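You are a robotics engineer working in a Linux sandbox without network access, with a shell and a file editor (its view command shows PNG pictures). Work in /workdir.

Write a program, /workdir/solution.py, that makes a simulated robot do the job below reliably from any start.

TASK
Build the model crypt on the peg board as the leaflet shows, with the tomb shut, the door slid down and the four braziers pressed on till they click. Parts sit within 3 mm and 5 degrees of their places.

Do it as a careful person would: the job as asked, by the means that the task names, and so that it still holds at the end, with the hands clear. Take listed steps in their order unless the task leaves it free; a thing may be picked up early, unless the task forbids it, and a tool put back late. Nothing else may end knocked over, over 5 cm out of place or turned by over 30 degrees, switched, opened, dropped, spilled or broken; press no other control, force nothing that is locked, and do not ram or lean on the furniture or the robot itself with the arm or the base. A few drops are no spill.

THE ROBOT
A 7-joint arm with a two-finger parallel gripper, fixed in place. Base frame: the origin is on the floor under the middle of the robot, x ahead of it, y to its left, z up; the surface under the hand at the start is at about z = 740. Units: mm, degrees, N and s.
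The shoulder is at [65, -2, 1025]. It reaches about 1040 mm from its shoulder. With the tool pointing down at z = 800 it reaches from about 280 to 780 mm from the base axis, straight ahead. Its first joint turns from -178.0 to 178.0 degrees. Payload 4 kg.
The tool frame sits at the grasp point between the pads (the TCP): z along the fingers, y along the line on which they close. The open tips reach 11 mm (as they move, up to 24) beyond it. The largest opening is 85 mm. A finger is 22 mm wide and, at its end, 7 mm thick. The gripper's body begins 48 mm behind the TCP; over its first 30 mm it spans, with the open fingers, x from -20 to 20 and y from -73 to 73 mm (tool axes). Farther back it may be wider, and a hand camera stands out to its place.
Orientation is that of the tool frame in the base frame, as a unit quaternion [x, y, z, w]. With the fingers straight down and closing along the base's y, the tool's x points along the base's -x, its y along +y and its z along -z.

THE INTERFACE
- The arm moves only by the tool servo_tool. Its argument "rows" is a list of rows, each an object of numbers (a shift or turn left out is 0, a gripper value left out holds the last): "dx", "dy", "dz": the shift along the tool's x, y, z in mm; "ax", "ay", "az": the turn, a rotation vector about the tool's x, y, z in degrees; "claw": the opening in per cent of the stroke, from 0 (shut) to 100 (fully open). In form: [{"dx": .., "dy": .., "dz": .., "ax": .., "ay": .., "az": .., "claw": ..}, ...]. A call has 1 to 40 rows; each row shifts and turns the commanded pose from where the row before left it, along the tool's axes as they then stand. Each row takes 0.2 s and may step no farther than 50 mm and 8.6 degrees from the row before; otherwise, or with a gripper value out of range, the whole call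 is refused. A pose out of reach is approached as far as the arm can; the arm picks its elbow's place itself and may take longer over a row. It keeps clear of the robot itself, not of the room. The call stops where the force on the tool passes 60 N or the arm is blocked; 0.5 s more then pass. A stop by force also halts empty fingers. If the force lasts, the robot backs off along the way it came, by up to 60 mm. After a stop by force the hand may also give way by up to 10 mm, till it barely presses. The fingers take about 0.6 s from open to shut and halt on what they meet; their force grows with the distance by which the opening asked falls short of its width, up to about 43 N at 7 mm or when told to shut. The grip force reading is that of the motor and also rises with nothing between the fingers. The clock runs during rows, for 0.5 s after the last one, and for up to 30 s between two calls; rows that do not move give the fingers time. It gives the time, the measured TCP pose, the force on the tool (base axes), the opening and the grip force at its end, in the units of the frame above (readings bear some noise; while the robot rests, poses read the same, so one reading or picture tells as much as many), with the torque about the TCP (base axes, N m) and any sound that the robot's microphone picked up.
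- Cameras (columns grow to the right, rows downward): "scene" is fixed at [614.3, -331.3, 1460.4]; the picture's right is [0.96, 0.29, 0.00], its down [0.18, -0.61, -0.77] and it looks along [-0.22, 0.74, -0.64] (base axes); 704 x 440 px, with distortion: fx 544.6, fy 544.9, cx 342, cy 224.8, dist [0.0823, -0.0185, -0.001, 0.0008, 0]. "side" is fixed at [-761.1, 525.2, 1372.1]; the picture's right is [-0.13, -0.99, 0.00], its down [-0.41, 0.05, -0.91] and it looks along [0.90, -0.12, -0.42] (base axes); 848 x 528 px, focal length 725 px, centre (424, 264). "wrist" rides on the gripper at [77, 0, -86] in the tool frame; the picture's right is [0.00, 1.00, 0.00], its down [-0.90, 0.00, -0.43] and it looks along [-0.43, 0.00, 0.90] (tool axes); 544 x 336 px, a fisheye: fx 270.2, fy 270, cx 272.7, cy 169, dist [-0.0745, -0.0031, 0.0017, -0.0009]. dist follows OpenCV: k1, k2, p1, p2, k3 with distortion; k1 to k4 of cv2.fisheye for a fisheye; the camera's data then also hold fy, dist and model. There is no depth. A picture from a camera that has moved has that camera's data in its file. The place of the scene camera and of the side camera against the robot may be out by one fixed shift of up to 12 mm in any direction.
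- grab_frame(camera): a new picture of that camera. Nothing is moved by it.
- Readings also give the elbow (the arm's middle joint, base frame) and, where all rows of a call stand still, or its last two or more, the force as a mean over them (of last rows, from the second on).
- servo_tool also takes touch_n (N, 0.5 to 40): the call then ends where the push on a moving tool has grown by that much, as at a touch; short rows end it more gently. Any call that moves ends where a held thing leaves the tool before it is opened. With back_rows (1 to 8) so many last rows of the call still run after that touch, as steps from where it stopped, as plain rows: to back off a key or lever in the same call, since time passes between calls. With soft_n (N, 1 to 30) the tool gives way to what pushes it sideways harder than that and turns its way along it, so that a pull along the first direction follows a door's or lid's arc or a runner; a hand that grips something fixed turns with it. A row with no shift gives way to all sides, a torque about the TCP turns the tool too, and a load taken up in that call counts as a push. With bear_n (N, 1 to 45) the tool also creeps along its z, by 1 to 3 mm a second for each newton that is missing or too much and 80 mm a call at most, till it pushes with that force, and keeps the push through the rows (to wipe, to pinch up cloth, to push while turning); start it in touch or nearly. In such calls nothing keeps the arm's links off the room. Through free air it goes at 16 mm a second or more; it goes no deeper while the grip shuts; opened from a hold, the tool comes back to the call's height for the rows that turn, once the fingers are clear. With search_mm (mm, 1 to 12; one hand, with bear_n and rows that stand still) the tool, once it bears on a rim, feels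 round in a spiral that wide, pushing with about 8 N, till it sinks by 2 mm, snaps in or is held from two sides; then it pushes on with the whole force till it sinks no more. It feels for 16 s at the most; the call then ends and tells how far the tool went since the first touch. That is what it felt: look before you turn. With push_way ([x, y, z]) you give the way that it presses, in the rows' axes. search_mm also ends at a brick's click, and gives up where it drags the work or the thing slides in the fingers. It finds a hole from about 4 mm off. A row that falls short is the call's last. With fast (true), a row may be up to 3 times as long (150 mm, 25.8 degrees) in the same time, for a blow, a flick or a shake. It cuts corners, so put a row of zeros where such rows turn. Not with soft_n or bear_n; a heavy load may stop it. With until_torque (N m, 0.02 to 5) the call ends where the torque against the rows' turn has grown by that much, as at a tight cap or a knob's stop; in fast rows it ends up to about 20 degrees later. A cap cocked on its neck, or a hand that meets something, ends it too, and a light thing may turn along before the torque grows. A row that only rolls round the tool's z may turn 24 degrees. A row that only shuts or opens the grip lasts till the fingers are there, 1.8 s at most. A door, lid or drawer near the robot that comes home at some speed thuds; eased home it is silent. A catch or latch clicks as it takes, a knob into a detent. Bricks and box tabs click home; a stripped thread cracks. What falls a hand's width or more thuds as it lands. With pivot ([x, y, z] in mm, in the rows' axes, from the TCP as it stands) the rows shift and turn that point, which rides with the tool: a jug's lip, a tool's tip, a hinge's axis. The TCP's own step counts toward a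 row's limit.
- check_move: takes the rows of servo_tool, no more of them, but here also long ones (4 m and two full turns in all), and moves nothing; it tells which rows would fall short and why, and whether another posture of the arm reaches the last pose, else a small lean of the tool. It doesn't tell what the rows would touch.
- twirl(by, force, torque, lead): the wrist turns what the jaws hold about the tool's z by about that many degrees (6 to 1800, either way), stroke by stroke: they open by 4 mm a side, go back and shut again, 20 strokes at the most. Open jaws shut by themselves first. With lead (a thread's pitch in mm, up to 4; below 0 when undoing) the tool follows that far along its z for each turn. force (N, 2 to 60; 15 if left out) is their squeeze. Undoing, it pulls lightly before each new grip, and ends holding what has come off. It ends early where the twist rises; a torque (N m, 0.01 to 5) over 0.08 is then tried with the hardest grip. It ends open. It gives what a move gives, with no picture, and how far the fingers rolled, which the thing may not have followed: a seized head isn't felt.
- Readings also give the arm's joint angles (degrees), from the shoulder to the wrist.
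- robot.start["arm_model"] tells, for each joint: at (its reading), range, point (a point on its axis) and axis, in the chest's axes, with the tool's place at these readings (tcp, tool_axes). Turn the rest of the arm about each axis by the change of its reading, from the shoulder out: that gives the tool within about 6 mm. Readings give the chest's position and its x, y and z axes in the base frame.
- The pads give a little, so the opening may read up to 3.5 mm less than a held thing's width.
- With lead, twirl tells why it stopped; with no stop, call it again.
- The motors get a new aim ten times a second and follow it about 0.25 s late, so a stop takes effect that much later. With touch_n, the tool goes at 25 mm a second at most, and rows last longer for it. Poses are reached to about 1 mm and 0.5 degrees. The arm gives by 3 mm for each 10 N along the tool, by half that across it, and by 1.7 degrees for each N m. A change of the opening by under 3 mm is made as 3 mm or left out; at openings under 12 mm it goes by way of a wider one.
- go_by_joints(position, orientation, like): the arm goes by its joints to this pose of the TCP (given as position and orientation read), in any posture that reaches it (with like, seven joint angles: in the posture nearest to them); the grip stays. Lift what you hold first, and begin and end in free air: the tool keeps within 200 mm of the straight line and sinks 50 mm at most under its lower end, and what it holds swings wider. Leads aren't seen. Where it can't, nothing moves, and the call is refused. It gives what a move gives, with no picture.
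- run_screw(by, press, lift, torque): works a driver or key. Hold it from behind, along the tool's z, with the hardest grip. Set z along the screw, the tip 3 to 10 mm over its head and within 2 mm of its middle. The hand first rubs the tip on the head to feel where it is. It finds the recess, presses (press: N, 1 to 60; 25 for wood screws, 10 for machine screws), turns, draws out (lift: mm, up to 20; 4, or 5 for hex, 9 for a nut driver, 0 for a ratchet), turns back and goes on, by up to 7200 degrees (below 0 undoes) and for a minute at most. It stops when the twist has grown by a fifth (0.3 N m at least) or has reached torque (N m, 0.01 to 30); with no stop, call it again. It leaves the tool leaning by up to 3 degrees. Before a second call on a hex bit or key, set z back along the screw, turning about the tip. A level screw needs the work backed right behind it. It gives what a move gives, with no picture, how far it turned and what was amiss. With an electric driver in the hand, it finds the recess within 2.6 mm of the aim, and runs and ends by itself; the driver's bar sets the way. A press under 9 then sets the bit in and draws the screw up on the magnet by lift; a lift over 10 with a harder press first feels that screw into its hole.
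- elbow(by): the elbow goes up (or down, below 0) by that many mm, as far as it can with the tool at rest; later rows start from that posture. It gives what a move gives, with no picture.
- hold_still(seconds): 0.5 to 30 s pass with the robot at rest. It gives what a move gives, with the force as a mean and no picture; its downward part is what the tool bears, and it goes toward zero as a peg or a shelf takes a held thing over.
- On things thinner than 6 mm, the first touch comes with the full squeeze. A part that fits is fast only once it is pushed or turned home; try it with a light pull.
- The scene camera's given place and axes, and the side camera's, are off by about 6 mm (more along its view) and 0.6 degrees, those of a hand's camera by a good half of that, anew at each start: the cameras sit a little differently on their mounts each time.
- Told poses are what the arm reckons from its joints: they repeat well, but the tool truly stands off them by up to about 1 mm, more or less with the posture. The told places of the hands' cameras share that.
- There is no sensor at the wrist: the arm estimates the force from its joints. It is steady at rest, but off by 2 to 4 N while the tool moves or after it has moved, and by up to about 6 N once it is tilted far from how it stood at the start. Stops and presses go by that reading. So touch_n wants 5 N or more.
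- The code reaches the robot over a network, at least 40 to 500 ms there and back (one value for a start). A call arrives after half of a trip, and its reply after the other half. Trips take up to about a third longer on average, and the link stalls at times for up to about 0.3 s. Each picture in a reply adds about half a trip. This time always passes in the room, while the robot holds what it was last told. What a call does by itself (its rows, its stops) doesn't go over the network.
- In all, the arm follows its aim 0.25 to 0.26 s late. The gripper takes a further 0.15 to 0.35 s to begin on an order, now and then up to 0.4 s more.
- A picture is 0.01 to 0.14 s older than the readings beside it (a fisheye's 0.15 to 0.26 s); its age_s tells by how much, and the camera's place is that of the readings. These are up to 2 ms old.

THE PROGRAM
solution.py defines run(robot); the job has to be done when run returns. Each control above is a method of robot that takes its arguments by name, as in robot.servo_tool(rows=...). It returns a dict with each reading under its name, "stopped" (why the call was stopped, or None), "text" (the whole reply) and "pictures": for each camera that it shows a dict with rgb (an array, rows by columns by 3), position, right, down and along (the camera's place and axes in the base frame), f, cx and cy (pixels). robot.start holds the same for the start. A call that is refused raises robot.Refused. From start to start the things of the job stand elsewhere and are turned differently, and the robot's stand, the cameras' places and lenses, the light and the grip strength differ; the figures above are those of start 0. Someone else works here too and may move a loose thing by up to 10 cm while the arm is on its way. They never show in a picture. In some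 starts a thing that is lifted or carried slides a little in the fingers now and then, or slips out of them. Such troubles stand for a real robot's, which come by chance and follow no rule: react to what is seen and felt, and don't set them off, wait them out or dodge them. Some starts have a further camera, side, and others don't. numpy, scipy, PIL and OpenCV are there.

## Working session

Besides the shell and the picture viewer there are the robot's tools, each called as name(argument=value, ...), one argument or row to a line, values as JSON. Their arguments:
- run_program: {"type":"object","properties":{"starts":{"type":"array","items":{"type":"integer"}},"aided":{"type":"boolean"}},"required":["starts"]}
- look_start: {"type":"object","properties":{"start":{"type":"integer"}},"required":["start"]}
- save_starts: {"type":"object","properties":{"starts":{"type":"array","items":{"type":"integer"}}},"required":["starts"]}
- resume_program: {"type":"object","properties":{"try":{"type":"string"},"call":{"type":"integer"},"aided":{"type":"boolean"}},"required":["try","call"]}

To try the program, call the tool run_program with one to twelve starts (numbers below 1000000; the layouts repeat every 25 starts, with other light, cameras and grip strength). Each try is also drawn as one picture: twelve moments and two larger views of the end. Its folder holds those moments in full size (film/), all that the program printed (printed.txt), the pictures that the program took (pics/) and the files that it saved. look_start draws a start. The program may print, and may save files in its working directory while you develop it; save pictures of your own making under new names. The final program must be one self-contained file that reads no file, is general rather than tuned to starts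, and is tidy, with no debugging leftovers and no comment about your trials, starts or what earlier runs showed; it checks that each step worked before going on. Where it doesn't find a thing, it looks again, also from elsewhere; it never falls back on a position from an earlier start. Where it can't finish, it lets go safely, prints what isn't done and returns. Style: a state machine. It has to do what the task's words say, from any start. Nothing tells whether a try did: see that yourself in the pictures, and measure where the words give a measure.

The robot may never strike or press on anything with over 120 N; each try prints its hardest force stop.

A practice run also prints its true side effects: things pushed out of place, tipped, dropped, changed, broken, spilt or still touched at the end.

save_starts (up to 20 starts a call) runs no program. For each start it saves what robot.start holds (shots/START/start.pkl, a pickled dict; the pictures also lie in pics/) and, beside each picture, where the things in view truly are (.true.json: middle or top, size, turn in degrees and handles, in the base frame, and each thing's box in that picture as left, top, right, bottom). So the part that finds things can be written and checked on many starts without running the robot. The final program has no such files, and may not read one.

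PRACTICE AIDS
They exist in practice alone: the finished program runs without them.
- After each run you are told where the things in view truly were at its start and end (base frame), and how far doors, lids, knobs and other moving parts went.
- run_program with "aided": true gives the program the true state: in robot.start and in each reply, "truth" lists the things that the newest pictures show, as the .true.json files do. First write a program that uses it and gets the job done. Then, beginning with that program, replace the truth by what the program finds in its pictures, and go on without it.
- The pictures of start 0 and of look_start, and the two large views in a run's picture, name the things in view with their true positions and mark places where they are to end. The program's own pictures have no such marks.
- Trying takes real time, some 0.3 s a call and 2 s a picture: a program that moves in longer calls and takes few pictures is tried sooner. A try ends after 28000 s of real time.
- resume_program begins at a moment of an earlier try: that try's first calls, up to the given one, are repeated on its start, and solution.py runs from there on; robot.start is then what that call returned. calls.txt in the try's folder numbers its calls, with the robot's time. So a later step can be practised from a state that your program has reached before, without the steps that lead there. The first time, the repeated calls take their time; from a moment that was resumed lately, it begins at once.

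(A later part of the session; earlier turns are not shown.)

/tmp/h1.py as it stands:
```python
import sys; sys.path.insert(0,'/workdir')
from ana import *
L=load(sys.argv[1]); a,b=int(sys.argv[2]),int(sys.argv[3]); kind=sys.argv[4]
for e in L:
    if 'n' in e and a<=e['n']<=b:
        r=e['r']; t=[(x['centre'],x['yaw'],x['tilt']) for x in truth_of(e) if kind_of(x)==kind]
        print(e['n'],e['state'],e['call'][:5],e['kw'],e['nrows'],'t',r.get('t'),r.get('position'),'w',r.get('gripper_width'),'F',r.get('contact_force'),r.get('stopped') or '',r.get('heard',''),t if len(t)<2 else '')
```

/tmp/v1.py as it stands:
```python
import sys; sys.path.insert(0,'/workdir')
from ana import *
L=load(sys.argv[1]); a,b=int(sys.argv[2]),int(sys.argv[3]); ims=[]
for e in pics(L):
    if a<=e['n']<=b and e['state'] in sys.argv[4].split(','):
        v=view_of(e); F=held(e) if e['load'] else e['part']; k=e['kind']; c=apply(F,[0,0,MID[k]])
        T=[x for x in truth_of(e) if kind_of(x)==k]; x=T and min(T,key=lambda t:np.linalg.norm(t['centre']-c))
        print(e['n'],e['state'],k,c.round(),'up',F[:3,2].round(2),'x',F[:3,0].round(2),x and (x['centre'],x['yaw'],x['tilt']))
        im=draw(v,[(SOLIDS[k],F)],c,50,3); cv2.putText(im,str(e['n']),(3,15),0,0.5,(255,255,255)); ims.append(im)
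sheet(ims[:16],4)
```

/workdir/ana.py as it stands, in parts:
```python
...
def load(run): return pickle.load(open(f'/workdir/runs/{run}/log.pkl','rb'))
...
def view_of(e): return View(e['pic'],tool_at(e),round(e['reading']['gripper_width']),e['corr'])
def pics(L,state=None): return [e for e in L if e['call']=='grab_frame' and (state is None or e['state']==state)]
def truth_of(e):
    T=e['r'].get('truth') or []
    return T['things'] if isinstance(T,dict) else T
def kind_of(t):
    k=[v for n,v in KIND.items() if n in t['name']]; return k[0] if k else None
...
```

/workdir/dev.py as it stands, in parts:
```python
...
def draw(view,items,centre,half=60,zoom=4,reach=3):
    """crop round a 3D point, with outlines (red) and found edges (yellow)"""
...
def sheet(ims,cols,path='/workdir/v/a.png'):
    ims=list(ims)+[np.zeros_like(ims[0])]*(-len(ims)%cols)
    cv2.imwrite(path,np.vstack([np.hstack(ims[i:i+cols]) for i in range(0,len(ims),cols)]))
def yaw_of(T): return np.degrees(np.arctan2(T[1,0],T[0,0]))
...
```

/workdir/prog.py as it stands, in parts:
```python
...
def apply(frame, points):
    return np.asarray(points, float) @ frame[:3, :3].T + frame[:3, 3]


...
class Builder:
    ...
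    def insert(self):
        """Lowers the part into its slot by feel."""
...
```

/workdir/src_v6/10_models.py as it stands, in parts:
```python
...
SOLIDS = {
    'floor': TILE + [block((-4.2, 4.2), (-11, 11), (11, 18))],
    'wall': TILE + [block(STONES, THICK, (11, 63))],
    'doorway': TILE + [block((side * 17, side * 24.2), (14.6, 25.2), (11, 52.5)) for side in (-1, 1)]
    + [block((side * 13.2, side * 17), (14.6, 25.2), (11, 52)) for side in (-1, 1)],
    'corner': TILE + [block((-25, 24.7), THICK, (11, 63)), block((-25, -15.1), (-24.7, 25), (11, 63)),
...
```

View /workdir/runs/026_start134/film.png

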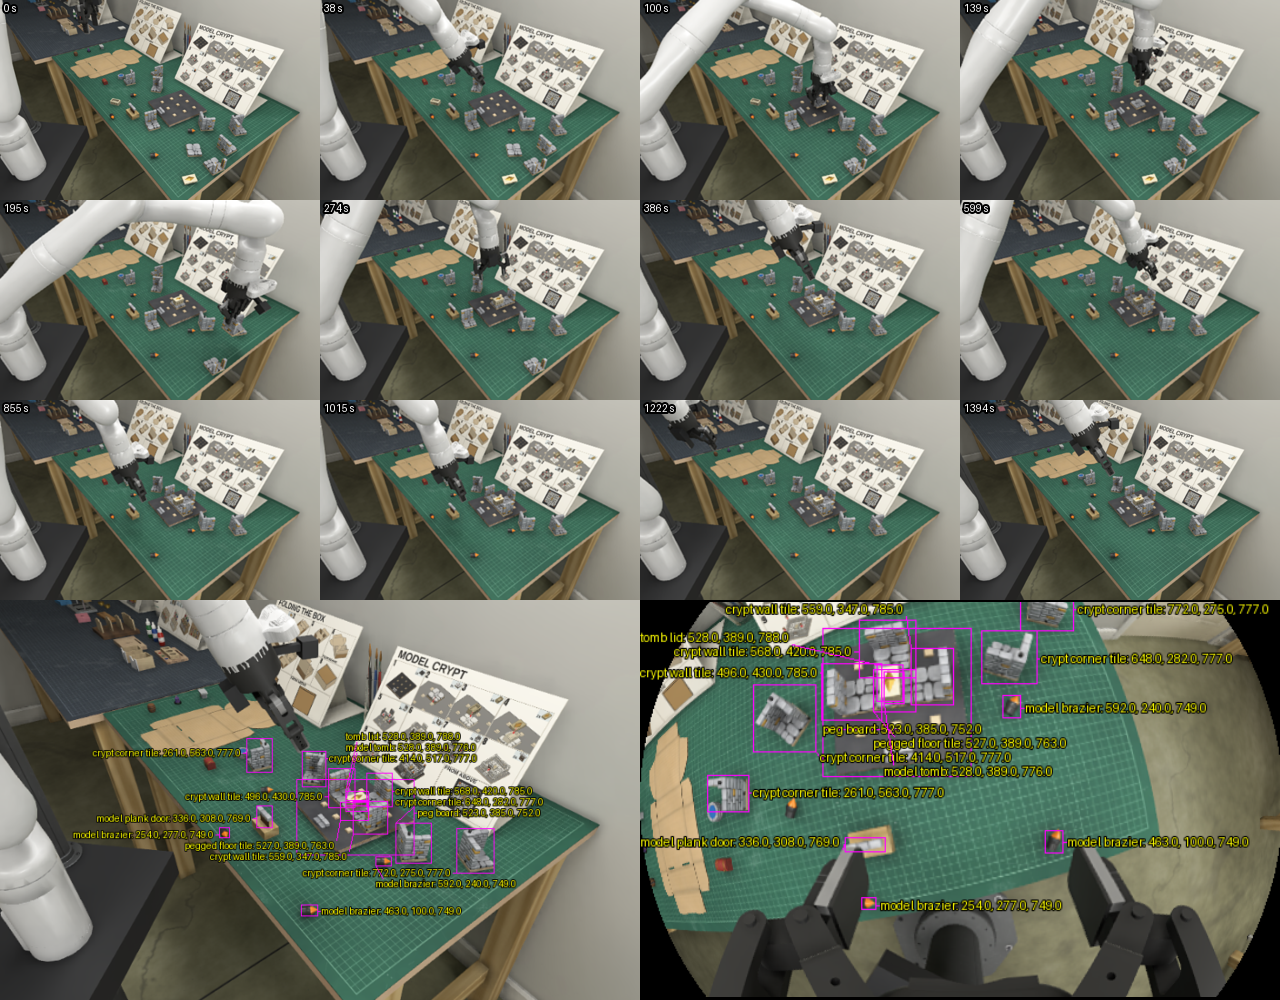

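```bash
cd /workdir; cat src/45_world.py; sed -n 1,40p src/15_hand.py; ls exp; cat runs/026_start134/printed.txt | tail -5; sed -n 183,192p runs/026_start134/calls.txt | cut -c1-200
```

```text
class World:
    """All that is known of the table: the crypt so far, the loose parts, and whatever is in the way."""

    def __init__(self, table):
        self.table, self.board = table, None
        self.placed, self.built = {}, {}    # the poses of all parts that were built in, and of those still there
        self.loose, self.leaflets, self.clutter, self.walls = [], [], [], []
        self.fixtures = []    # the clutter that is known not to be a part of the kit
        self.top = self.bare = np.zeros((MAP_SIZE, MAP_SIZE), bool)

    def crypt(self):
        if self.board is None:
            return []
        return [Thing(BOARD, self.board, 0)] + [Thing(SOLIDS[slot.kind], self.board @ frame, 0)
                                                for slot, frame in self.built.items()]

    def crypt_solids(self):
        """The solids of the board and of all that is built on it, in the board's frame."""
        return BOARD + [Solid(apply(frame, solid.corners), solid.material)
                        for slot, frame in self.built.items() for solid in SOLIDS[slot.kind]]

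    def things(self, but=()):
        return [t for t in self.crypt() + self.loose + self.leaflets + self.clutter if t not in but]

    def obstacles(self, but=(), floor=-20.0, caution=1.0):
        """Boxes round all things but some, round the table up to some height above it, and behind the table."""
        table = Boxes(pose(z=self.table + floor - 100), (2000, 2000, 100))
        return Boxes.join([table] + self.walls + [thing.boxes(caution) for thing in self.things(but)])

    def needed(self):
        """How many parts of each kind are still to be built in."""
        return Counter(slot.kind for slot in SLOTS if slot not in self.built)

    def missing(self):
        """How many of those haven't been found."""
        return self.needed() - Counter(part.kind for part in self.loose)

    def follow_board(self, views):
        """Follows the small shifts of the board; tells whether the views show it about where it was."""
        fit = fit_outline(views, self.crypt_solids(), self.board, (3, 3, 2, 0, 0, 1), (7, 4, 2, 1.2), spacing=4)
        if fit.share > 0.8:
            self.board = pose(z=self.board[2, 3] - fit.pose[2, 3]) @ fit.pose
        return fit.share > 0.55

    def find_moved_board(self, survey):
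        """Looks for the board anew after it has been pushed away."""
        rough = survey.board()
        if rough is not None:
            rough = min((rough @ pose(yaw=yaw) for yaw in QUARTERS), key=lambda frame: distance(frame, self.board)[1])
            fit = fit_outline(best_views(survey.views, rough[:3, 3], 4), self.crypt_solids(), rough, 2 * FLAT,
                              (14, 8, 4, 2, 1.2), spacing=4)
            if fit.share > 0.55:
                self.board = fit.pose

    def presence(self, views):
        """For each filled slot, from 0 to 1 how plainly the views show its part. The lid vouches for the tomb."""
        solids = self.crypt_solids()
        owners = [None] * len(BOARD) + [TOMB if solid.material == 'cream' else slot
                                        for slot in self.built for solid in SOLIDS[slot.kind]]
        shown = [(view, *view.faces(solids, self.board, 12000)[::2]) for view in views]
        colours = np.concatenate([view.colour[pixels[:, 1], pixels[:, 0]] for view, pixels, _ in shown])
        mat = np.concatenate([view.into_mat[pixels[:, 1], pixels[:, 0]] > 1 for view, pixels, _ in shown])
        numbers = np.concatenate([number for _, _, number in shown])
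        presence = {}
        for slot in self.built:
            material = TELLING_MATERIALS.get(slot.kind, 'stone')
            own = np.isin(numbers, [k for k, solid in enumerate(solids)
                                    if owners[k] == slot and solid.material == material])
            presence[slot] = np.mean(likeness(colours[own], material) - 4 * mat[own]) if own.sum() > 20 else 1.0
        return presence

    def take_in(self, survey):
        """Replaces what was known of the loose things by what a survey shows."""
        self.leaflets = survey.leaflets(bearing(self.board[:3, 3])) or self.leaflets
        card = survey.card()
        area = survey.taken & ~card
        for thing in self.leaflets + self.crypt()[:1]:
            area &= ~survey.cover(thing)
        self.loose, self.clutter = survey.unmoved(self.loose if self.fixtures else []), []
        for part in self.loose:
            area &= ~survey.cover(part)
        for rests, least_quality in ((USUAL_RESTS, 0.5), (USUAL_RESTS + FALLEN_RESTS, 0.24)):
            area = survey.beyond(area, self.things())
            for part in survey.parts(area, [(kind, rest) for kind, rest in rests if kind in self.missing()]):
                others = self.crypt() + self.loose + (self.fixtures if part.quality < 0.45 else [])
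                others = Boxes.join([thing.boxes(0) for thing in others])
                sure = part.quality > least_quality and not (part.in_stand and part.quality < EMPTY_STAND_QUALITY)
                if sure and part.kind in self.missing() and part.boxes(0).gap(others) > -2.5:
                    self.loose.append(part)
                    area &= ~survey.cover(part)
        area = grown(grown(survey.beyond(area, self.things()), -2), 2)
        self.clutter = survey.columns(area) + survey.columns(card, 'wood', 6)
        if not self.fixtures and not self.missing():
            self.fixtures = list(self.clutter)
        self.walls = survey.walls(bearing(self.board[:3, 3]))
        self.top = grown(survey.top, -6)
        self.bare = survey.mat & self.top
        for part in self.loose:
            self.bare |= survey.cover(part)

    def novelties(self):
        """The places of the clutter that stands apart from all fixtures, the bulkiest first."""
        new = [thing for thing in self.clutter if all(thing.boxes().gap(old.boxes()) > 0 for old in self.fixtures)]
        return [thing.place[:2] for thing in sorted(new, key=lambda thing: -thing.solids[0].radius)]

    def take_in_stray(self, stray):
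        """Adds a stray to the loose parts, in place of the clutter that it was taken for."""
        self.clutter = self.fixtures + [thing for thing in self.clutter if thing.boxes().gap(stray.boxes()) > 0]
        self.loose.append(stray)

    def disturbed(self, view, place):
        """Whether the view shows something new on the mat near a place."""
        axis = np.arange(-131, 132, CELL)
        x, y = np.meshgrid(place[0] + axis, place[1] + axis)
        points = np.stack([x, y, np.full_like(x, self.table)], -1)
        bare = View.sample(np.float32(grown(self.bare, -4)), to_cells(points)) > 0.99
        bare &= unit(view.origin - points)[..., 2] > 0.55
        return bool(blobs(grown(bare & unexplained(view, self.things(), points), -2), 100))


# ---------------------------------------------------------------- the hand and the arm

CAMERA = pose(77, 0, -86, pitch=-25.45)    # in the tool's frame; it looks along its z
FULLY_OPEN = 85.0
PALM = block((-20, 20), (-40, 40), (-80, -48))
HOUSING = [PALM, block((-42, 42), (-42, 42), (-150, -78)),
           block((40, 98), (-20, 20), (-125, -72)), block((0, 90), (-50, 50), (-185, -135)),
           block((-74, -38), (-19, 19), (-130, -76)), block((-49, 49), (-35, 35), (-365, -140)),
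           block((-35, 35), (-49, 49), (-365, -140)), block((-75, 75), (-75, 75), (-365, -255))]
SHOULDER = np.array([60.0, 0.0, 1024.8])
UPPER_ARM, FOREARM, HAND = 420.8, 314.3, 309.5

# The joints but the third, which stays near zero: the range that is used, and how wide its uneasy ends are.
LOWEST_JOINTS = np.array([-60, -60, 16, -100, 15, -162])
HIGHEST_JOINTS = np.array([150, 120, 138, 100, 110, 162])
UNEASY = np.array([10, 10, 20, 40, 15, 45])
BENT_BACK = 50.0    # the strain of a wrist that bends upward from the forearm


def bearing(point):
    """The direction in which the shoulder sees a point."""
    return np.degrees(np.arctan2(point[1] - SHOULDER[1], point[0] - SHOULDER[0]))


def remoteness(points):
    """How far out from the shoulder a point lies, or each of many."""
    return np.linalg.norm(points[..., :2] - SHOULDER[:2], axis=-1)


def around_shoulder(radius, direction, z):
    return np.r_[SHOULDER[:2] + radius * pose(yaw=direction)[:2, 0], z]


def tip_reach(opening):
    """How far the finger tips stand out beyond the grasp point."""
    return np.sqrt(57.15 ** 2 - (opening / 2 - 4.9) ** 2) - 33.0


@functools.lru_cache(maxsize=None)
def finger_solids(opening):
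base.py
e1.py
e2.py
e3.py
e4.py
e5.py
e6.py
Not in place: 1 x doorway, 4 x corner, 1 x door, 4 x brazier
t 1394.4 surveys 8 tries 39 mishaps 2
183 353.5 s grab_frame
184 359.6 s servo_tool
185 360.7 s servo_tool
186 362.6 s servo_tool
187 362.6 s grab_frame
188 364.5 s servo_tool
189 365.5 s servo_tool
190 367.6 s servo_tool
191 373.2 s servo_tool
192 375.3 s go_by_joints
```

```bash
cd /workdir; cat > exp/lift.py <<'E'
import numpy as np
from scipy.spatial.transform import Rotation
def run(robot):
    r=robot.start; R=Rotation.from_quat(r['orientation']).as_matrix(); up=R.T@[0,0,1.]
    def show(tag,r):
        T=r.get('truth') or []; T=T['things'] if isinstance(T,dict) else T
        p=np.array(r.get('position',(0,0,0)))
        print(tag,r.get('t'),r.get('position'),'w',r.get('gripper_width'),'ff',r.get('finger_force'),str(r.get('stopped'))[:48],r.get('heard',''),[(t['centre'],t['yaw'],t['tilt']) for t in T if NAME in t['name']][:4])
    def rows(ds): return [dict(dx=float(up[0]*d),dy=float(up[1]*d),dz=float(up[2]*d)) for d in ds]
    r=robot.servo_tool(rows=[dict(claw=0.),{}]); show('shut',r)
    robot.grab_frame(camera='wrist')
    if SHORT:
        r=robot.servo_tool(rows=[dict(claw=100*(r['gripper_width']-SHORT)/85),{}]); show('ease',r)
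    r=robot.servo_tool(rows=rows([4,8,13,20,25,30,0,0])); show('lift',r)
    for k in range(4):
        r=robot.servo_tool(rows=[{},{}]); show('wait',r)
E
(echo "NAME='doorway'; SHORT=0"; cat exp/lift.py) > solution.py
```

```text
(no output)
```

resume_program(
  try="026_start134",
  call=185,
  aided=true,
)

```text
start 134: the program ran to its end; ended at 368 s after 7 calls; force stops 0; side effects: crypt doorway on the floor; picture: runs/027_start134/film.png
truly, at the start (base frame, mm): peg board middle [523.0, 385.0, 752.0], turned -53.0 degrees; pegged floor tile middle [601.0, 146.0, 749.0], turned 10.0 degrees; crypt wall tile middle [394.0, 663.0, 771.0], turned -141.0 degrees; crypt wall tile middle [432.0, 254.0, 771.0], turned 30.0 degrees; crypt wall tile middle [720.0, 175.0, 771.0], turned 128.0 degrees; grooved doorway tile middle [668.0, 87.0, 766.0], turned -145.0 degrees; crypt corner tile middle [414.0, 517.0, 777.0], turned -96.0 degrees; crypt corner tile middle [772.0, 275.0, 777.0], turned 21.0 degrees; crypt corner tile middle [648.0, 282.0, 777.0], turned 103.0 degrees; crypt corner tile middle [261.0, 563.0, 777.0], turned -148.0 degrees; model tomb middle [238.0, 379.0, 749.0], turned 77.0 degrees; tomb lid middle [588.0, 24.0, 746.0], turned -67.0 degrees; model plank door middle [336.0, 308.0, 769.0], turned -47.0 degrees; model brazier middle [463.0, 100.0, 749.0], turned -170.0 degrees; model brazier middle [254.0, 277.0, 749.0], turned 124.0 degrees; model brazier middle [592.0, 240.0, 749.0], turned 180.0 degrees
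truly, at the end (base frame, mm): peg board middle [523.0, 385.0, 752.0], turned -53.0 degrees; pegged floor tile middle [527.0, 389.0, 763.0], turned -53.0 degrees; crypt wall tile middle [559.0, 347.0, 785.0], turned -143.0 degrees; crypt wall tile middle [496.0, 430.0, 785.0], turned 38.0 degrees; crypt wall tile middle [568.0, 420.0, 785.0], turned -52.0 degrees; grooved doorway tile middle [1102.0, -286.0, 26.0], turned 87.0 degrees; crypt corner tile middle [414.0, 517.0, 777.0], turned -96.0 degrees; crypt corner tile middle [772.0, 275.0, 777.0], turned 21.0 degrees; crypt corner tile middle [648.0, 282.0, 777.0], turned 103.0 degrees; crypt corner tile middle [261.0, 563.0, 777.0], turned -148.0 degrees; model tomb middle [528.0, 389.0, 776.0], turned -53.0 degrees; tomb lid middle [528.0, 389.0, 788.0], turned -53.0 degrees; model plank door middle [336.0, 308.0, 769.0], turned -47.0 degrees; model brazier middle [463.0, 100.0, 749.0], turned -170.0 degrees; model brazier middle [254.0, 277.0, 749.0], turned 124.0 degrees; model brazier middle [592.0, 240.0, 749.0], turned 180.0 degrees
shut 362.6 [679.6, 70.0, 790.0] w 50.8 ff 38.6 None  [([668.0, 87.0, 766.0], -145.0, 0)]
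lift 364.5 [679.7, 70.4, 888.3] w 1.5 ff 2.5 stopped in row 7: the held thing left the tool;  thud [([1015.0, -160.0, 127.0], 65.0, 51)]
wait 365.5 [679.9, 70.6, 888.2] w 0.0 ff 27.8 None thud [([1102.0, -286.0, 26.0], 87.0, 0)]
wait 366.4 [679.9, 70.6, 888.3] w 0.0 ff 27.1 None  [([1102.0, -286.0, 26.0], 87.0, 0)]
wait 367.4 [679.9, 70.6, 888.3] w 0.0 ff 27.1 None  [([1102.0, -286.0, 26.0], 87.0, 0)]
wait 368.4 [679.9, 70.6, 888.3] w 0.0 ff 27.1 None  [([1102.0, -286.0, 26.0], 87.0, 0)]
```

```bash
cd /workdir; (echo "NAME='doorway'; SHORT=2"; cat exp/lift.py) > solution.py
```

```text
(no output)
```

resume_program(
  try="026_start134",
  call=185,
  aided=true,
)

```text
start 134: the program ran to its end; ended at 370 s after 8 calls; force stops 0; side effects: crypt doorway is still touched; picture: runs/028_start134/film.png
truly, at the start (base frame, mm): peg board middle [523.0, 385.0, 752.0], turned -53.0 degrees; pegged floor tile middle [601.0, 146.0, 749.0], turned 10.0 degrees; crypt wall tile middle [394.0, 663.0, 771.0], turned -141.0 degrees; crypt wall tile middle [432.0, 254.0, 771.0], turned 30.0 degrees; crypt wall tile middle [720.0, 175.0, 771.0], turned 128.0 degrees; grooved doorway tile middle [668.0, 87.0, 766.0], turned -145.0 degrees; crypt corner tile middle [414.0, 517.0, 777.0], turned -96.0 degrees; crypt corner tile middle [772.0, 275.0, 777.0], turned 21.0 degrees; crypt corner tile middle [648.0, 282.0, 777.0], turned 103.0 degrees; crypt corner tile middle [261.0, 563.0, 777.0], turned -148.0 degrees; model tomb middle [238.0, 379.0, 749.0], turned 77.0 degrees; tomb lid middle [588.0, 24.0, 746.0], turned -67.0 degrees; model plank door middle [336.0, 308.0, 769.0], turned -47.0 degrees; model brazier middle [463.0, 100.0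, 749.0], turned -170.0 degrees; model brazier middle [254.0, 277.0, 749.0], turned 124.0 degrees; model brazier middle [592.0, 240.0, 749.0], turned 180.0 degrees
truly, at the end (base frame, mm): peg board middle [523.0, 385.0, 752.0], turned -53.0 degrees; pegged floor tile middle [527.0, 389.0, 763.0], turned -53.0 degrees; crypt wall tile middle [559.0, 347.0, 785.0], turned -143.0 degrees; crypt wall tile middle [496.0, 430.0, 785.0], turned 38.0 degrees; crypt wall tile middle [568.0, 420.0, 785.0], turned -52.0 degrees; grooved doorway tile middle [667.0, 88.0, 867.0], turned -145.0 degrees; crypt corner tile middle [414.0, 517.0, 777.0], turned -96.0 degrees; crypt corner tile middle [772.0, 275.0, 777.0], turned 21.0 degrees; crypt corner tile middle [648.0, 282.0, 777.0], turned 103.0 degrees; crypt corner tile middle [261.0, 563.0, 777.0], turned -148.0 degrees; model tomb middle [528.0, 389.0, 776.0], turned -53.0 degrees; tomb lid middle [528.0, 389.0, 788.0], turned -53.0 degrees; model plank door middle [336.0, 308.0, 769.0], turned -47.0 degrees; model brazier middle [463.0, 100.0, 749.0], turned -170.0 degrees; model brazier middle [254.0, 277.0, 749.0], turned 124.0 degrees; model brazier middle [592.0, 240.0, 749.0], turned 180.0 degrees
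shut 362.6 [679.6, 70.0, 790.0] w 50.8 ff 38.6 None  [([668.0, 87.0, 766.0], -145.0, 0)]
ease 364.1 [679.6, 70.0, 790.0] w 50.8 ff 18.3 None  [([668.0, 87.0, 766.0], -145.0, 0)]
lift 366.3 [679.6, 70.4, 890.4] w 50.8 ff 18.5 None  [([667.0, 88.0, 867.0], -145.0, 0)]
wait 367.3 [679.5, 70.4, 889.9] w 50.8 ff 18.2 None  [([667.0, 88.0, 866.0], -145.0, 0)]
wait 368.2 [679.5, 70.4, 890.0] w 50.8 ff 18.5 None  [([667.0, 88.0, 867.0], -145.0, 0)]
wait 369.2 [679.5, 70.4, 890.0] w 50.8 ff 18.0 None  [([667.0, 88.0, 867.0], -145.0, 0)]
wait 370.1 [679.5, 70.4, 890.0] w 50.8 ff 17.9 None  [([667.0, 88.0, 867.0], -145.0, 0)]
```

```bash
cd /workdir; python /tmp/h1.py 026_start131 254 292 door | cut -c1-250; sed -n '/^ *25[0-9] /,/^ *291/p' runs/026_start131/log.txt | cut -c1-200 | head -50; python /tmp/v1.py 026_start131 254 292 grip,carry,release
```

```text
254 approach grab_ {'camera': 'wrist'} 0 t None None w None F None   [([298.0, 465.0, 769.0], -41.0, 0)]
255 grip servo {'touch_n': 10.0} 25 t 578.2 [299.0, 463.4, 805.5] w 23.2 F [0.7, -0.2, -0.3]   [([298.0, 465.0, 769.0], -41.0, 0)]
256 grip servo {'touch_n': 10.0} 3 t 579.5 [298.7, 464.3, 805.2] w 23.2 F [0.1, 0.0, 0.7]   [([298.0, 465.0, 769.0], -41.0, 0)]
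257 grip servo {'touch_n': 10.0} 3 t 580.7 [298.7, 464.2, 806.5] w 23.2 F [0.5, 0.3, 0.1]   [([298.0, 465.0, 769.0], -41.0, 0)]
258 grip servo {} 2 t 582.2 [298.7, 464.2, 806.5] w 11.2 F [0.5, 0.3, 0.1]   [([299.0, 465.0, 769.0], -41.0, 1)]
259 grip grab_ {'camera': 'wrist'} 0 t None None w None F None   [([299.0, 465.0, 769.0], -41.0, 1)]
260 grip servo {} 8 t 584.8 [298.9, 464.3, 906.0] w 10.8 F [1.2, -0.7, -1.5]   [([299.0, 465.0, 869.0], -42.0, 1)]
261 carry servo {} 7 t 586.9 [439.4, 347.2, 928.7] w 10.8 F [1.7, -0.1, -0.3]   [([439.0, 348.0, 891.0], -48.0, 1)]
262 carry grab_ {'camera': 'wrist'} 0 t None None w None F None   [([439.0, 348.0, 891.0], -48.0, 1)]
263 insert servo {'touch_n': 10.0} 13 t 591.1 [439.0, 348.0, 876.9] w 10.8 F [1.8, -0.9, -0.2]   [([439.0, 349.0, 839.0], -47.0, 1)]
264 insert servo {'touch_n': 7} 40 t 598.3 [439.8, 349.2, 834.0] w 10.8 F [2.7, 1.3, 0.2] stopped in row 33: the force on the tool changed by as much as was asked; the commanded pose now lies on the row's line, as far along as the tool got  [([440.0,
265 press servo {'touch_n': 12} 19 t 600.3 [439.7, 349.4, 834.0] w 10.8 F [1.9, 0.4, 0.5] stopped in row 7: the force on the tool changed by as much as was asked; the commanded pose now lies on the row's line, as far along as the tool got  [([440.0, 
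266 release grab_ {'camera': 'wrist'} 0 t None None w None F None   [([440.0, 350.0, 797.0], -47.0, 0)]
267 release servo {} 2 t 602.2 [439.3, 348.1, 834.0] w 22.8 F [1.6, 0.4, -0.2]   [([440.0, 350.0, 795.0], -47.0, 17)]
268 release grab_ {'camera': 'wrist'} 0 t None None w None F None   [([440.0, 350.0, 795.0], -47.0, 17)]
269 release servo {} 2 t 604.0 [439.8, 348.7, 834.5] w 11.2 F [2.6, 2.2, 0.6]   [([441.0, 351.0, 795.0], -47.0, 4)]
270 release servo {} 8 t 606.2 [438.8, 347.8, 934.0] w 11.2 F [0.7, 0.3, -0.1]   [([440.0, 350.0, 895.0], -47.0, 3)]
271 carry servo {} 7 t 608.4 [298.2, 464.1, 905.5] w 11.2 F [3.2, 0.2, -0.7]   [([298.0, 466.0, 866.0], -41.0, 3)]
272 carry grab_ {'camera': 'wrist'} 0 t None None w None F None   [([298.0, 466.0, 866.0], -41.0, 3)]
273 set_down servo {'touch_n': 10.0} 22 t 613.9 [297.7, 465.5, 826.3] w 11.2 F [1.4, 1.0, 0.8] stopped in row 21: the force on the tool changed by as much as was asked; the commanded pose now lies on the row's line, as far along as the tool got  [([2
274 recover servo {} 8 t 616.1 [298.0, 465.9, 886.4] w 11.2 F [1.0, 0.4, -0.6]   [([297.0, 468.0, 847.0], -41.0, 2)]
275 carry servo {} 3 t 617.5 [298.5, 465.2, 910.9] w 11.2 F [0.9, -0.4, -0.2]   [([297.0, 468.0, 872.0], -41.0, 3)]
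276 carry grab_ {'camera': 'wrist'} 0 t None None w None F None   [([297.0, 468.0, 872.0], -41.0, 3)]
277 set_down servo {'touch_n': 10.0} 23 t 623.1 [297.5, 466.4, 826.5] w 10.8 F [0.9, -0.6, 1.8] stopped in row 22: the force on the tool changed by as much as was asked; the commanded pose now lies on the row's line, as far along as the tool got  [([
278 recover servo {} 9 t 625.6 [297.4, 466.2, 886.1] w 10.8 F [2.6, 0.2, -1.0]   [([296.0, 469.0, 847.0], -41.0, 2)]
279 carry servo {} 3 t 627.0 [297.4, 465.3, 911.1] w 10.8 F [2.1, -0.6, -1.0]   [([296.0, 468.0, 872.0], -41.0, 2)]
280 carry grab_ {'camera': 'wrist'} 0 t None None w None F None   [([296.0, 468.0, 872.0], -41.0, 2)]
281 set_down servo {'touch_n': 10.0} 24 t 632.8 [298.2, 465.7, 826.3] w 10.8 F [1.4, -1.1, 0.5] stopped in row 23: the force on the tool changed by as much as was asked; the commanded pose now lies on the row's line, as far along as the tool got  [([
282 recover servo {} 9 t 635.3 [297.9, 465.0, 886.3] w 10.8 F [0.4, -0.4, -0.8]   [([296.0, 468.0, 847.0], -41.0, 2)]
283 carry servo {} 3 t 636.6 [298.3, 465.4, 911.2] w 10.8 F [2.1, 0.5, -1.1]   [([297.0, 468.0, 872.0], -41.0, 2)]
284 carry grab_ {'camera': 'wrist'} 0 t None None w None F None   [([297.0, 468.0, 872.0], -41.0, 2)]
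285 set_down servo {'touch_n': 10.0} 24 t 642.5 [298.3, 465.9, 825.7] w 10.8 F [1.0, 0.4, -0.8] stopped in row 23: the force on the tool changed by as much as was asked; the commanded pose now lies on the row's line, as far along as the tool got  [([
286 recover servo {} 9 t 645.0 [298.2, 465.5, 886.2] w 10.8 F [1.4, 1.0, -0.6]   [([297.0, 468.0, 847.0], -41.0, 2)]
287 carry servo {} 3 t 646.3 [298.3, 464.8, 911.1] w 10.8 F [2.1, 0.4, -1.3]   [([297.0, 467.0, 872.0], -41.0, 2)]
288 carry grab_ {'camera': 'wrist'} 0 t None None w None F None   [([297.0, 467.0, 872.0], -41.0, 2)]
289 set_down servo {'touch_n': 10.0} 24 t 652.2 [297.8, 465.0, 825.3] w 10.8 F [2.1, 0.0, 0.2] stopped in row 23: the force on the tool changed by as much as was asked; the commanded pose now lies on the row's line, as far along as the tool got  [([2
290 set_down servo {} 2 t 653.7 [297.8, 465.1, 825.3] w 22.8 F [2.2, 0.6, -1.0]   [([345.0, 426.0, 765.0], 136.0, 180)]
291 set_down servo {} 8 t 656.0 [298.7, 465.8, 925.4] w 22.8 F [1.4, 1.1, -1.7]   [([345.0, 426.0, 765.0], 136.0, 180)]
292 survey servo {} 12 t 659.1 [82.7, 291.9, 1044.7] w 84.8 F [1.2, -0.2, -0.9]   [([345.0, 426.0, 765.0], 136.0, 180)]
252 t565 release -> CHOOSE (0.1s) j3 14 
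252 t565 choose -> APPROACH (0.6s) j3 14 11 door direct cost 1.8 w 11 tilt 0 at [299. 464. 769.]
254 t572 approach -> GRIP (0.2s) j3 -33 
260 t585 grip -> CARRY (0.1s) j3 -33 
262 t587 carry -> INSERT (0.6s) j3 -33 
      264 {'touch_n'} [ 0.1 -1.6  4.8 -0.2  0.1  0.1] F [3. 1. 0.] w 10.8 r 33: touch 
264 t598 insert -> PRESS (0.0s) j3 -30 
      265 {'touch_n'} [ 0.4 -1.7  4.8 -0.2 -0.   0.2] F [2. 0. 0.] w 10.8 r 7: touch 
265 t600 press -> RELEASE (0.0s) j3 -30 
270 t606 release -> PUT_ASIDE (0.1s) j3 -33 
270 t606 put_aside -> CARRY (0.0s) j3 -33 
      ~ follow 0.30 -> 0.76 [-1.1 -0.7  4.8 -0.  -2.9 -0. ]
272 t608 carry -> SET_DOWN (0.4s) j3 -34 
      273 {'touch_n'}  F [1. 1. 1.] w 11.2 r 21: touch 
273 set_down RAISED Blocked ['set_down:2049'] 
274 t616 recover -> PUT_ASIDE (0.0s) j3 -34 
274 t616 put_aside -> CARRY (0.0s) j3 -34 
276 t618 carry -> SET_DOWN (0.4s) j3 -35 
      277 {'touch_n'}  F [ 1. -1.  2.] w 10.8 r 22: touch 
277 set_down RAISED Blocked ['set_down:2049'] 
278 t626 recover -> PUT_ASIDE (0.0s) j3 -34 
278 t626 put_aside -> CARRY (0.0s) j3 -34 
280 t627 carry -> SET_DOWN (0.4s) j3 -35 
      281 {'touch_n'}  F [ 1. -1.  0.] w 10.8 r 23: touch 
281 set_down RAISED Blocked ['set_down:2049'] 
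282 t635 recover -> PUT_ASIDE (0.0s) j3 -34 
282 t635 put_aside -> CARRY (0.0s) j3 -34 
284 t637 carry -> SET_DOWN (0.3s) j3 -35 
      285 {'touch_n'}  F [ 1.  0. -1.] w 10.8 r 23: touch 
285 set_down RAISED Blocked ['set_down:2049'] 
286 t645 recover -> PUT_ASIDE (0.0s) j3 -34 
286 t645 put_aside -> CARRY (0.0s) j3 -34 
288 t646 carry -> SET_DOWN (0.4s) j3 -35 
      289 {'touch_n'}  F [2. 0. 0.] w 10.8 r 23: touch 
291 t656 set_down -> SURVEY (0.0s) j3 -36 
259 grip door [309. 483. 767.] up [-0.1   0.08  0.99] x [0.66 0.75 0.  ] ([299.0, 465.0, 769.0], -41.0, 1)
262 carry door [439. 348. 892.] up [-0.  0.  1.] x [-0.67  0.74 -0.  ] ([439.0, 348.0, 891.0], -48.0, 1)
266 release door [440. 350. 797.] up [-0. -0.  1.] x [-0.68  0.73 -0.  ] ([440.0, 350.0, 797.0], -47.0, 0)
268 release door [299. 464. 769.] up [0. 0. 1.] x [-0.75  0.66  0.  ] ([440.0, 350.0, 795.0], -47.0, 17)
272 carry door [298. 464. 868.] up [0. 0. 1.] x [-0.75  0.66  0.  ] ([298.0, 466.0, 866.0], -41.0, 3)
276 carry door [299. 464. 869.] up [-0. -0.  1.] x [-0.75  0.66  0.  ] ([297.0, 468.0, 872.0], -41.0, 3)
280 carry door [298. 464. 869.] up [-0. -0.  1.] x [-0.75  0.66  0.  ] ([296.0, 468.0, 872.0], -41.0, 2)
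284 carry door [299. 464. 869.] up [-0. -0.  1.] x [-0.75  0.66  0.  ] ([297.0, 468.0, 872.0], -41.0, 2)
288 carry door [299. 464. 869.] up [-0. -0.  1.] x [-0.75  0.66 -0.  ] ([297.0, 467.0, 872.0], -41.0, 2)
```

View /workdir/v/a.png

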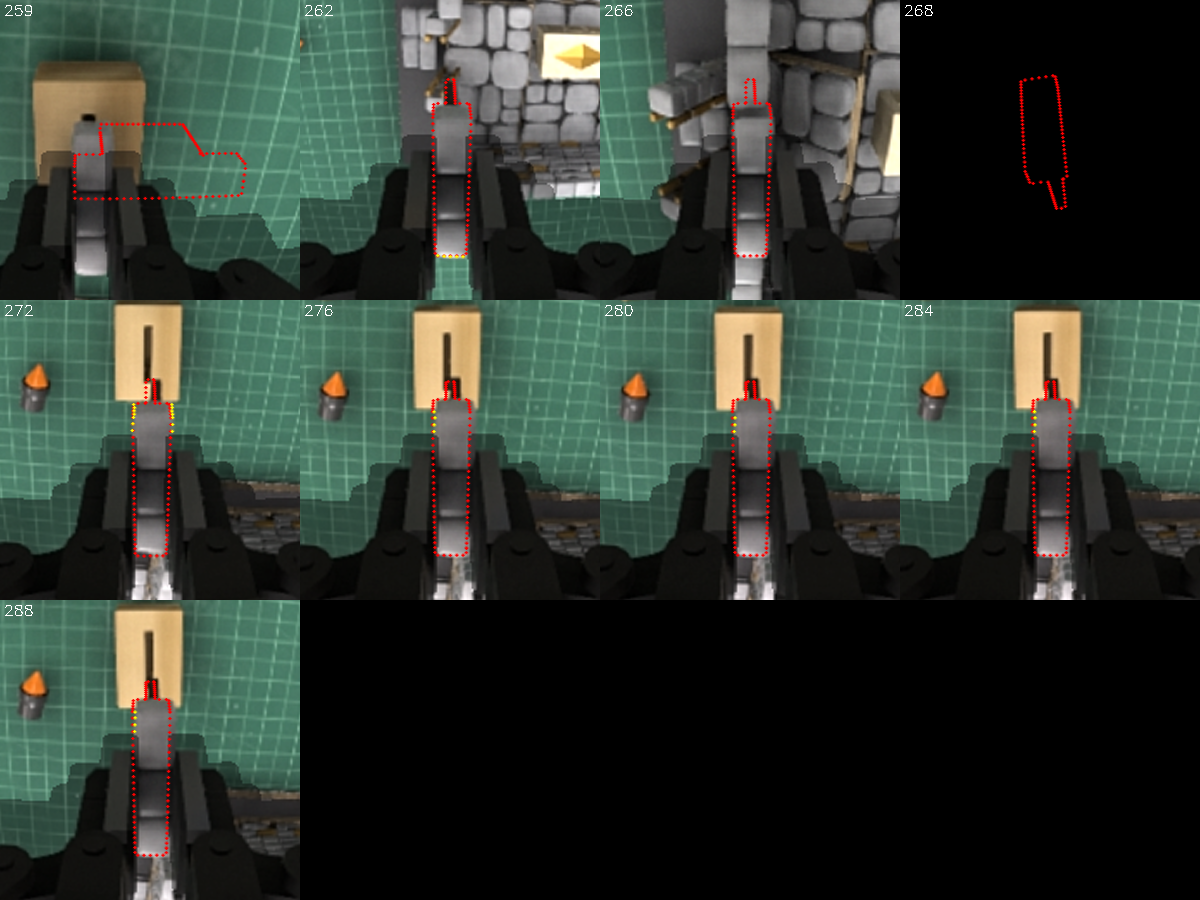

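```bash
cd /workdir; grep -n "'door'\|'doorway'" src/10_models.py | head; sed -n '/doorway/,+6p' src/10_models.py | head -40; cat > /tmp/w1.py <<'E'
import sys; sys.path.insert(0,'/workdir')
from ana import *
L=load(sys.argv[1]); ns=list(map(int,sys.argv[2].split(','))); ims=[]
for e in pics(L):
    if e['n'] in ns:
        v=view_of(e); B=e['board']; c=apply(B,[0,-72,30])
        print(e['n'],e['state'],'board',B[:3,3].round(1),round(yaw_of(B),2),[(x['name'][:12],x['centre'],x['yaw'],x['tilt']) for x in truth_of(e) if kind_of(x) in('doorway','door','floor')])
        ims.append(draw(v,[(SOLIDS[sl[0]],B@F) for sl,F in e['built'] if sl[0]=='doorway'],c,66,3)); ims.append(draw(v,[],c,66,3))
sheet(ims,4)
E
python /tmp/w1.py 026_start131 262,266,268
```

```text
20:    'doorway': TILE + [block((side * 17, side * 24.2), (14.6, 25.2), (11, 52.5)) for side in (-1, 1)]
29:    'door': [block((-15.8, 15.8), (-1.5, 1.5), (1, 41), 'plank'), block((-24.4, 24.4), (-4.9, 4.9), (41, 50.2))],
33:TILES = ('floor', 'wall', 'doorway', 'corner')
40:         Slot('doorway', 0, -PITCH, 0, 180),
43:         Slot('door', 0, -PITCH - WALL_Y, 13, 0)]
58:TELLING_MATERIALS = {'tomb': 'cream', 'lid': 'gold', 'door': 'plank', 'brazier': 'flame'}
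132:        self.in_stand = kind == 'door' and not (self.fallen or stray or in_slot)
136:USUAL_RESTS = [(kind, IN_STAND if kind == 'door' else resting_poses(kind)[0]) for kind in SOLIDS]
    'doorway': TILE + [block((side * 17, side * 24.2), (14.6, 25.2), (11, 52.5)) for side in (-1, 1)]
    + [block((side * 13.2, side * 17), (14.6, 25.2), (11, 52)) for side in (-1, 1)],
    'corner': TILE + [block((-25, 24.7), THICK, (11, 63)), block((-25, -15.1), (-24.7, 25), (11, 63)),
                      block((-25.1, -9.4), (9.4, 25.1), (11, 67)), drum((3, 3), (67, 74), 'stone', -PIN, PIN)],
    'tomb': [block((-12, 12), (-21, 21), (0, 3), 'cream')]
    + [block((side * 8, side * 12), (-21, 21), (3, 18), 'cream') for side in (-1, 1)]
    + [block((-8, 8), (side * 17, side * 21), (3, 18), 'cream') for side in (-1, 1)],
TILES = ('floor', 'wall', 'doorway', 'corner')
IN_STAND = pose(z=4)

Slot = namedtuple('Slot', 'kind x y z yaw')    # on the board: its origin is the centre peg, the doorstep is at -y
TOMB = Slot('tomb', 0, 0, 13, 0)
SLOTS = [Slot('floor', 0, 0, 0, 0), TOMB, Slot('lid', 0, 0, 27.1, 0),
         Slot('wall', 0, PITCH, 0, 0), Slot('wall', -PITCH, 0, 0, 90), Slot('wall', PITCH, 0, 0, -90),
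         Slot('doorway', 0, -PITCH, 0, 180),
         Slot('corner', -PITCH, PITCH, 0, 0), Slot('corner', -PITCH, -PITCH, 0, 90),
         Slot('corner', PITCH, -PITCH, 0, 180), Slot('corner', PITCH, PITCH, 0, -90),
         Slot('door', 0, -PITCH - WALL_Y, 13, 0)]
SLOTS += [Slot('brazier', i * (PITCH + PIN), j * (PITCH + PIN), 67, 0) for i in (-1, 1) for j in (-1, 1)]
FLOOR_JOINTS = np.array([(x, -10.6, 12) for x in range(7, 23, 2)] + [(9.5, -y, 12) for y in range(13, 23, 2)])

262 carry board [492.3 396.1 754. ] -47.37 [('pegged floor', [492.0, 397.0, 763.0], -47.0, 0), ('grooved door', [453.0, 360.0, 787.0], 133.0, 13), ('model plank ', [439.0, 348.0, 891.0], -48.0, 1)]
266 release board [491.9 396.4 754. ] -47.26 [('pegged floor', [492.0, 397.0, 763.0], -47.0, 0), ('grooved door', [443.0, 351.0, 790.0], 133.0, 37), ('model plank ', [440.0, 350.0, 797.0], -47.0, 0)]
268 release board [491.9 396.4 754. ] -47.26 [('pegged floor', [492.0, 397.0, 763.0], -47.0, 0), ('grooved door', [452.0, 360.0, 788.0], 133.0, 17), ('model plank ', [440.0, 350.0, 795.0], -47.0, 17)]
```

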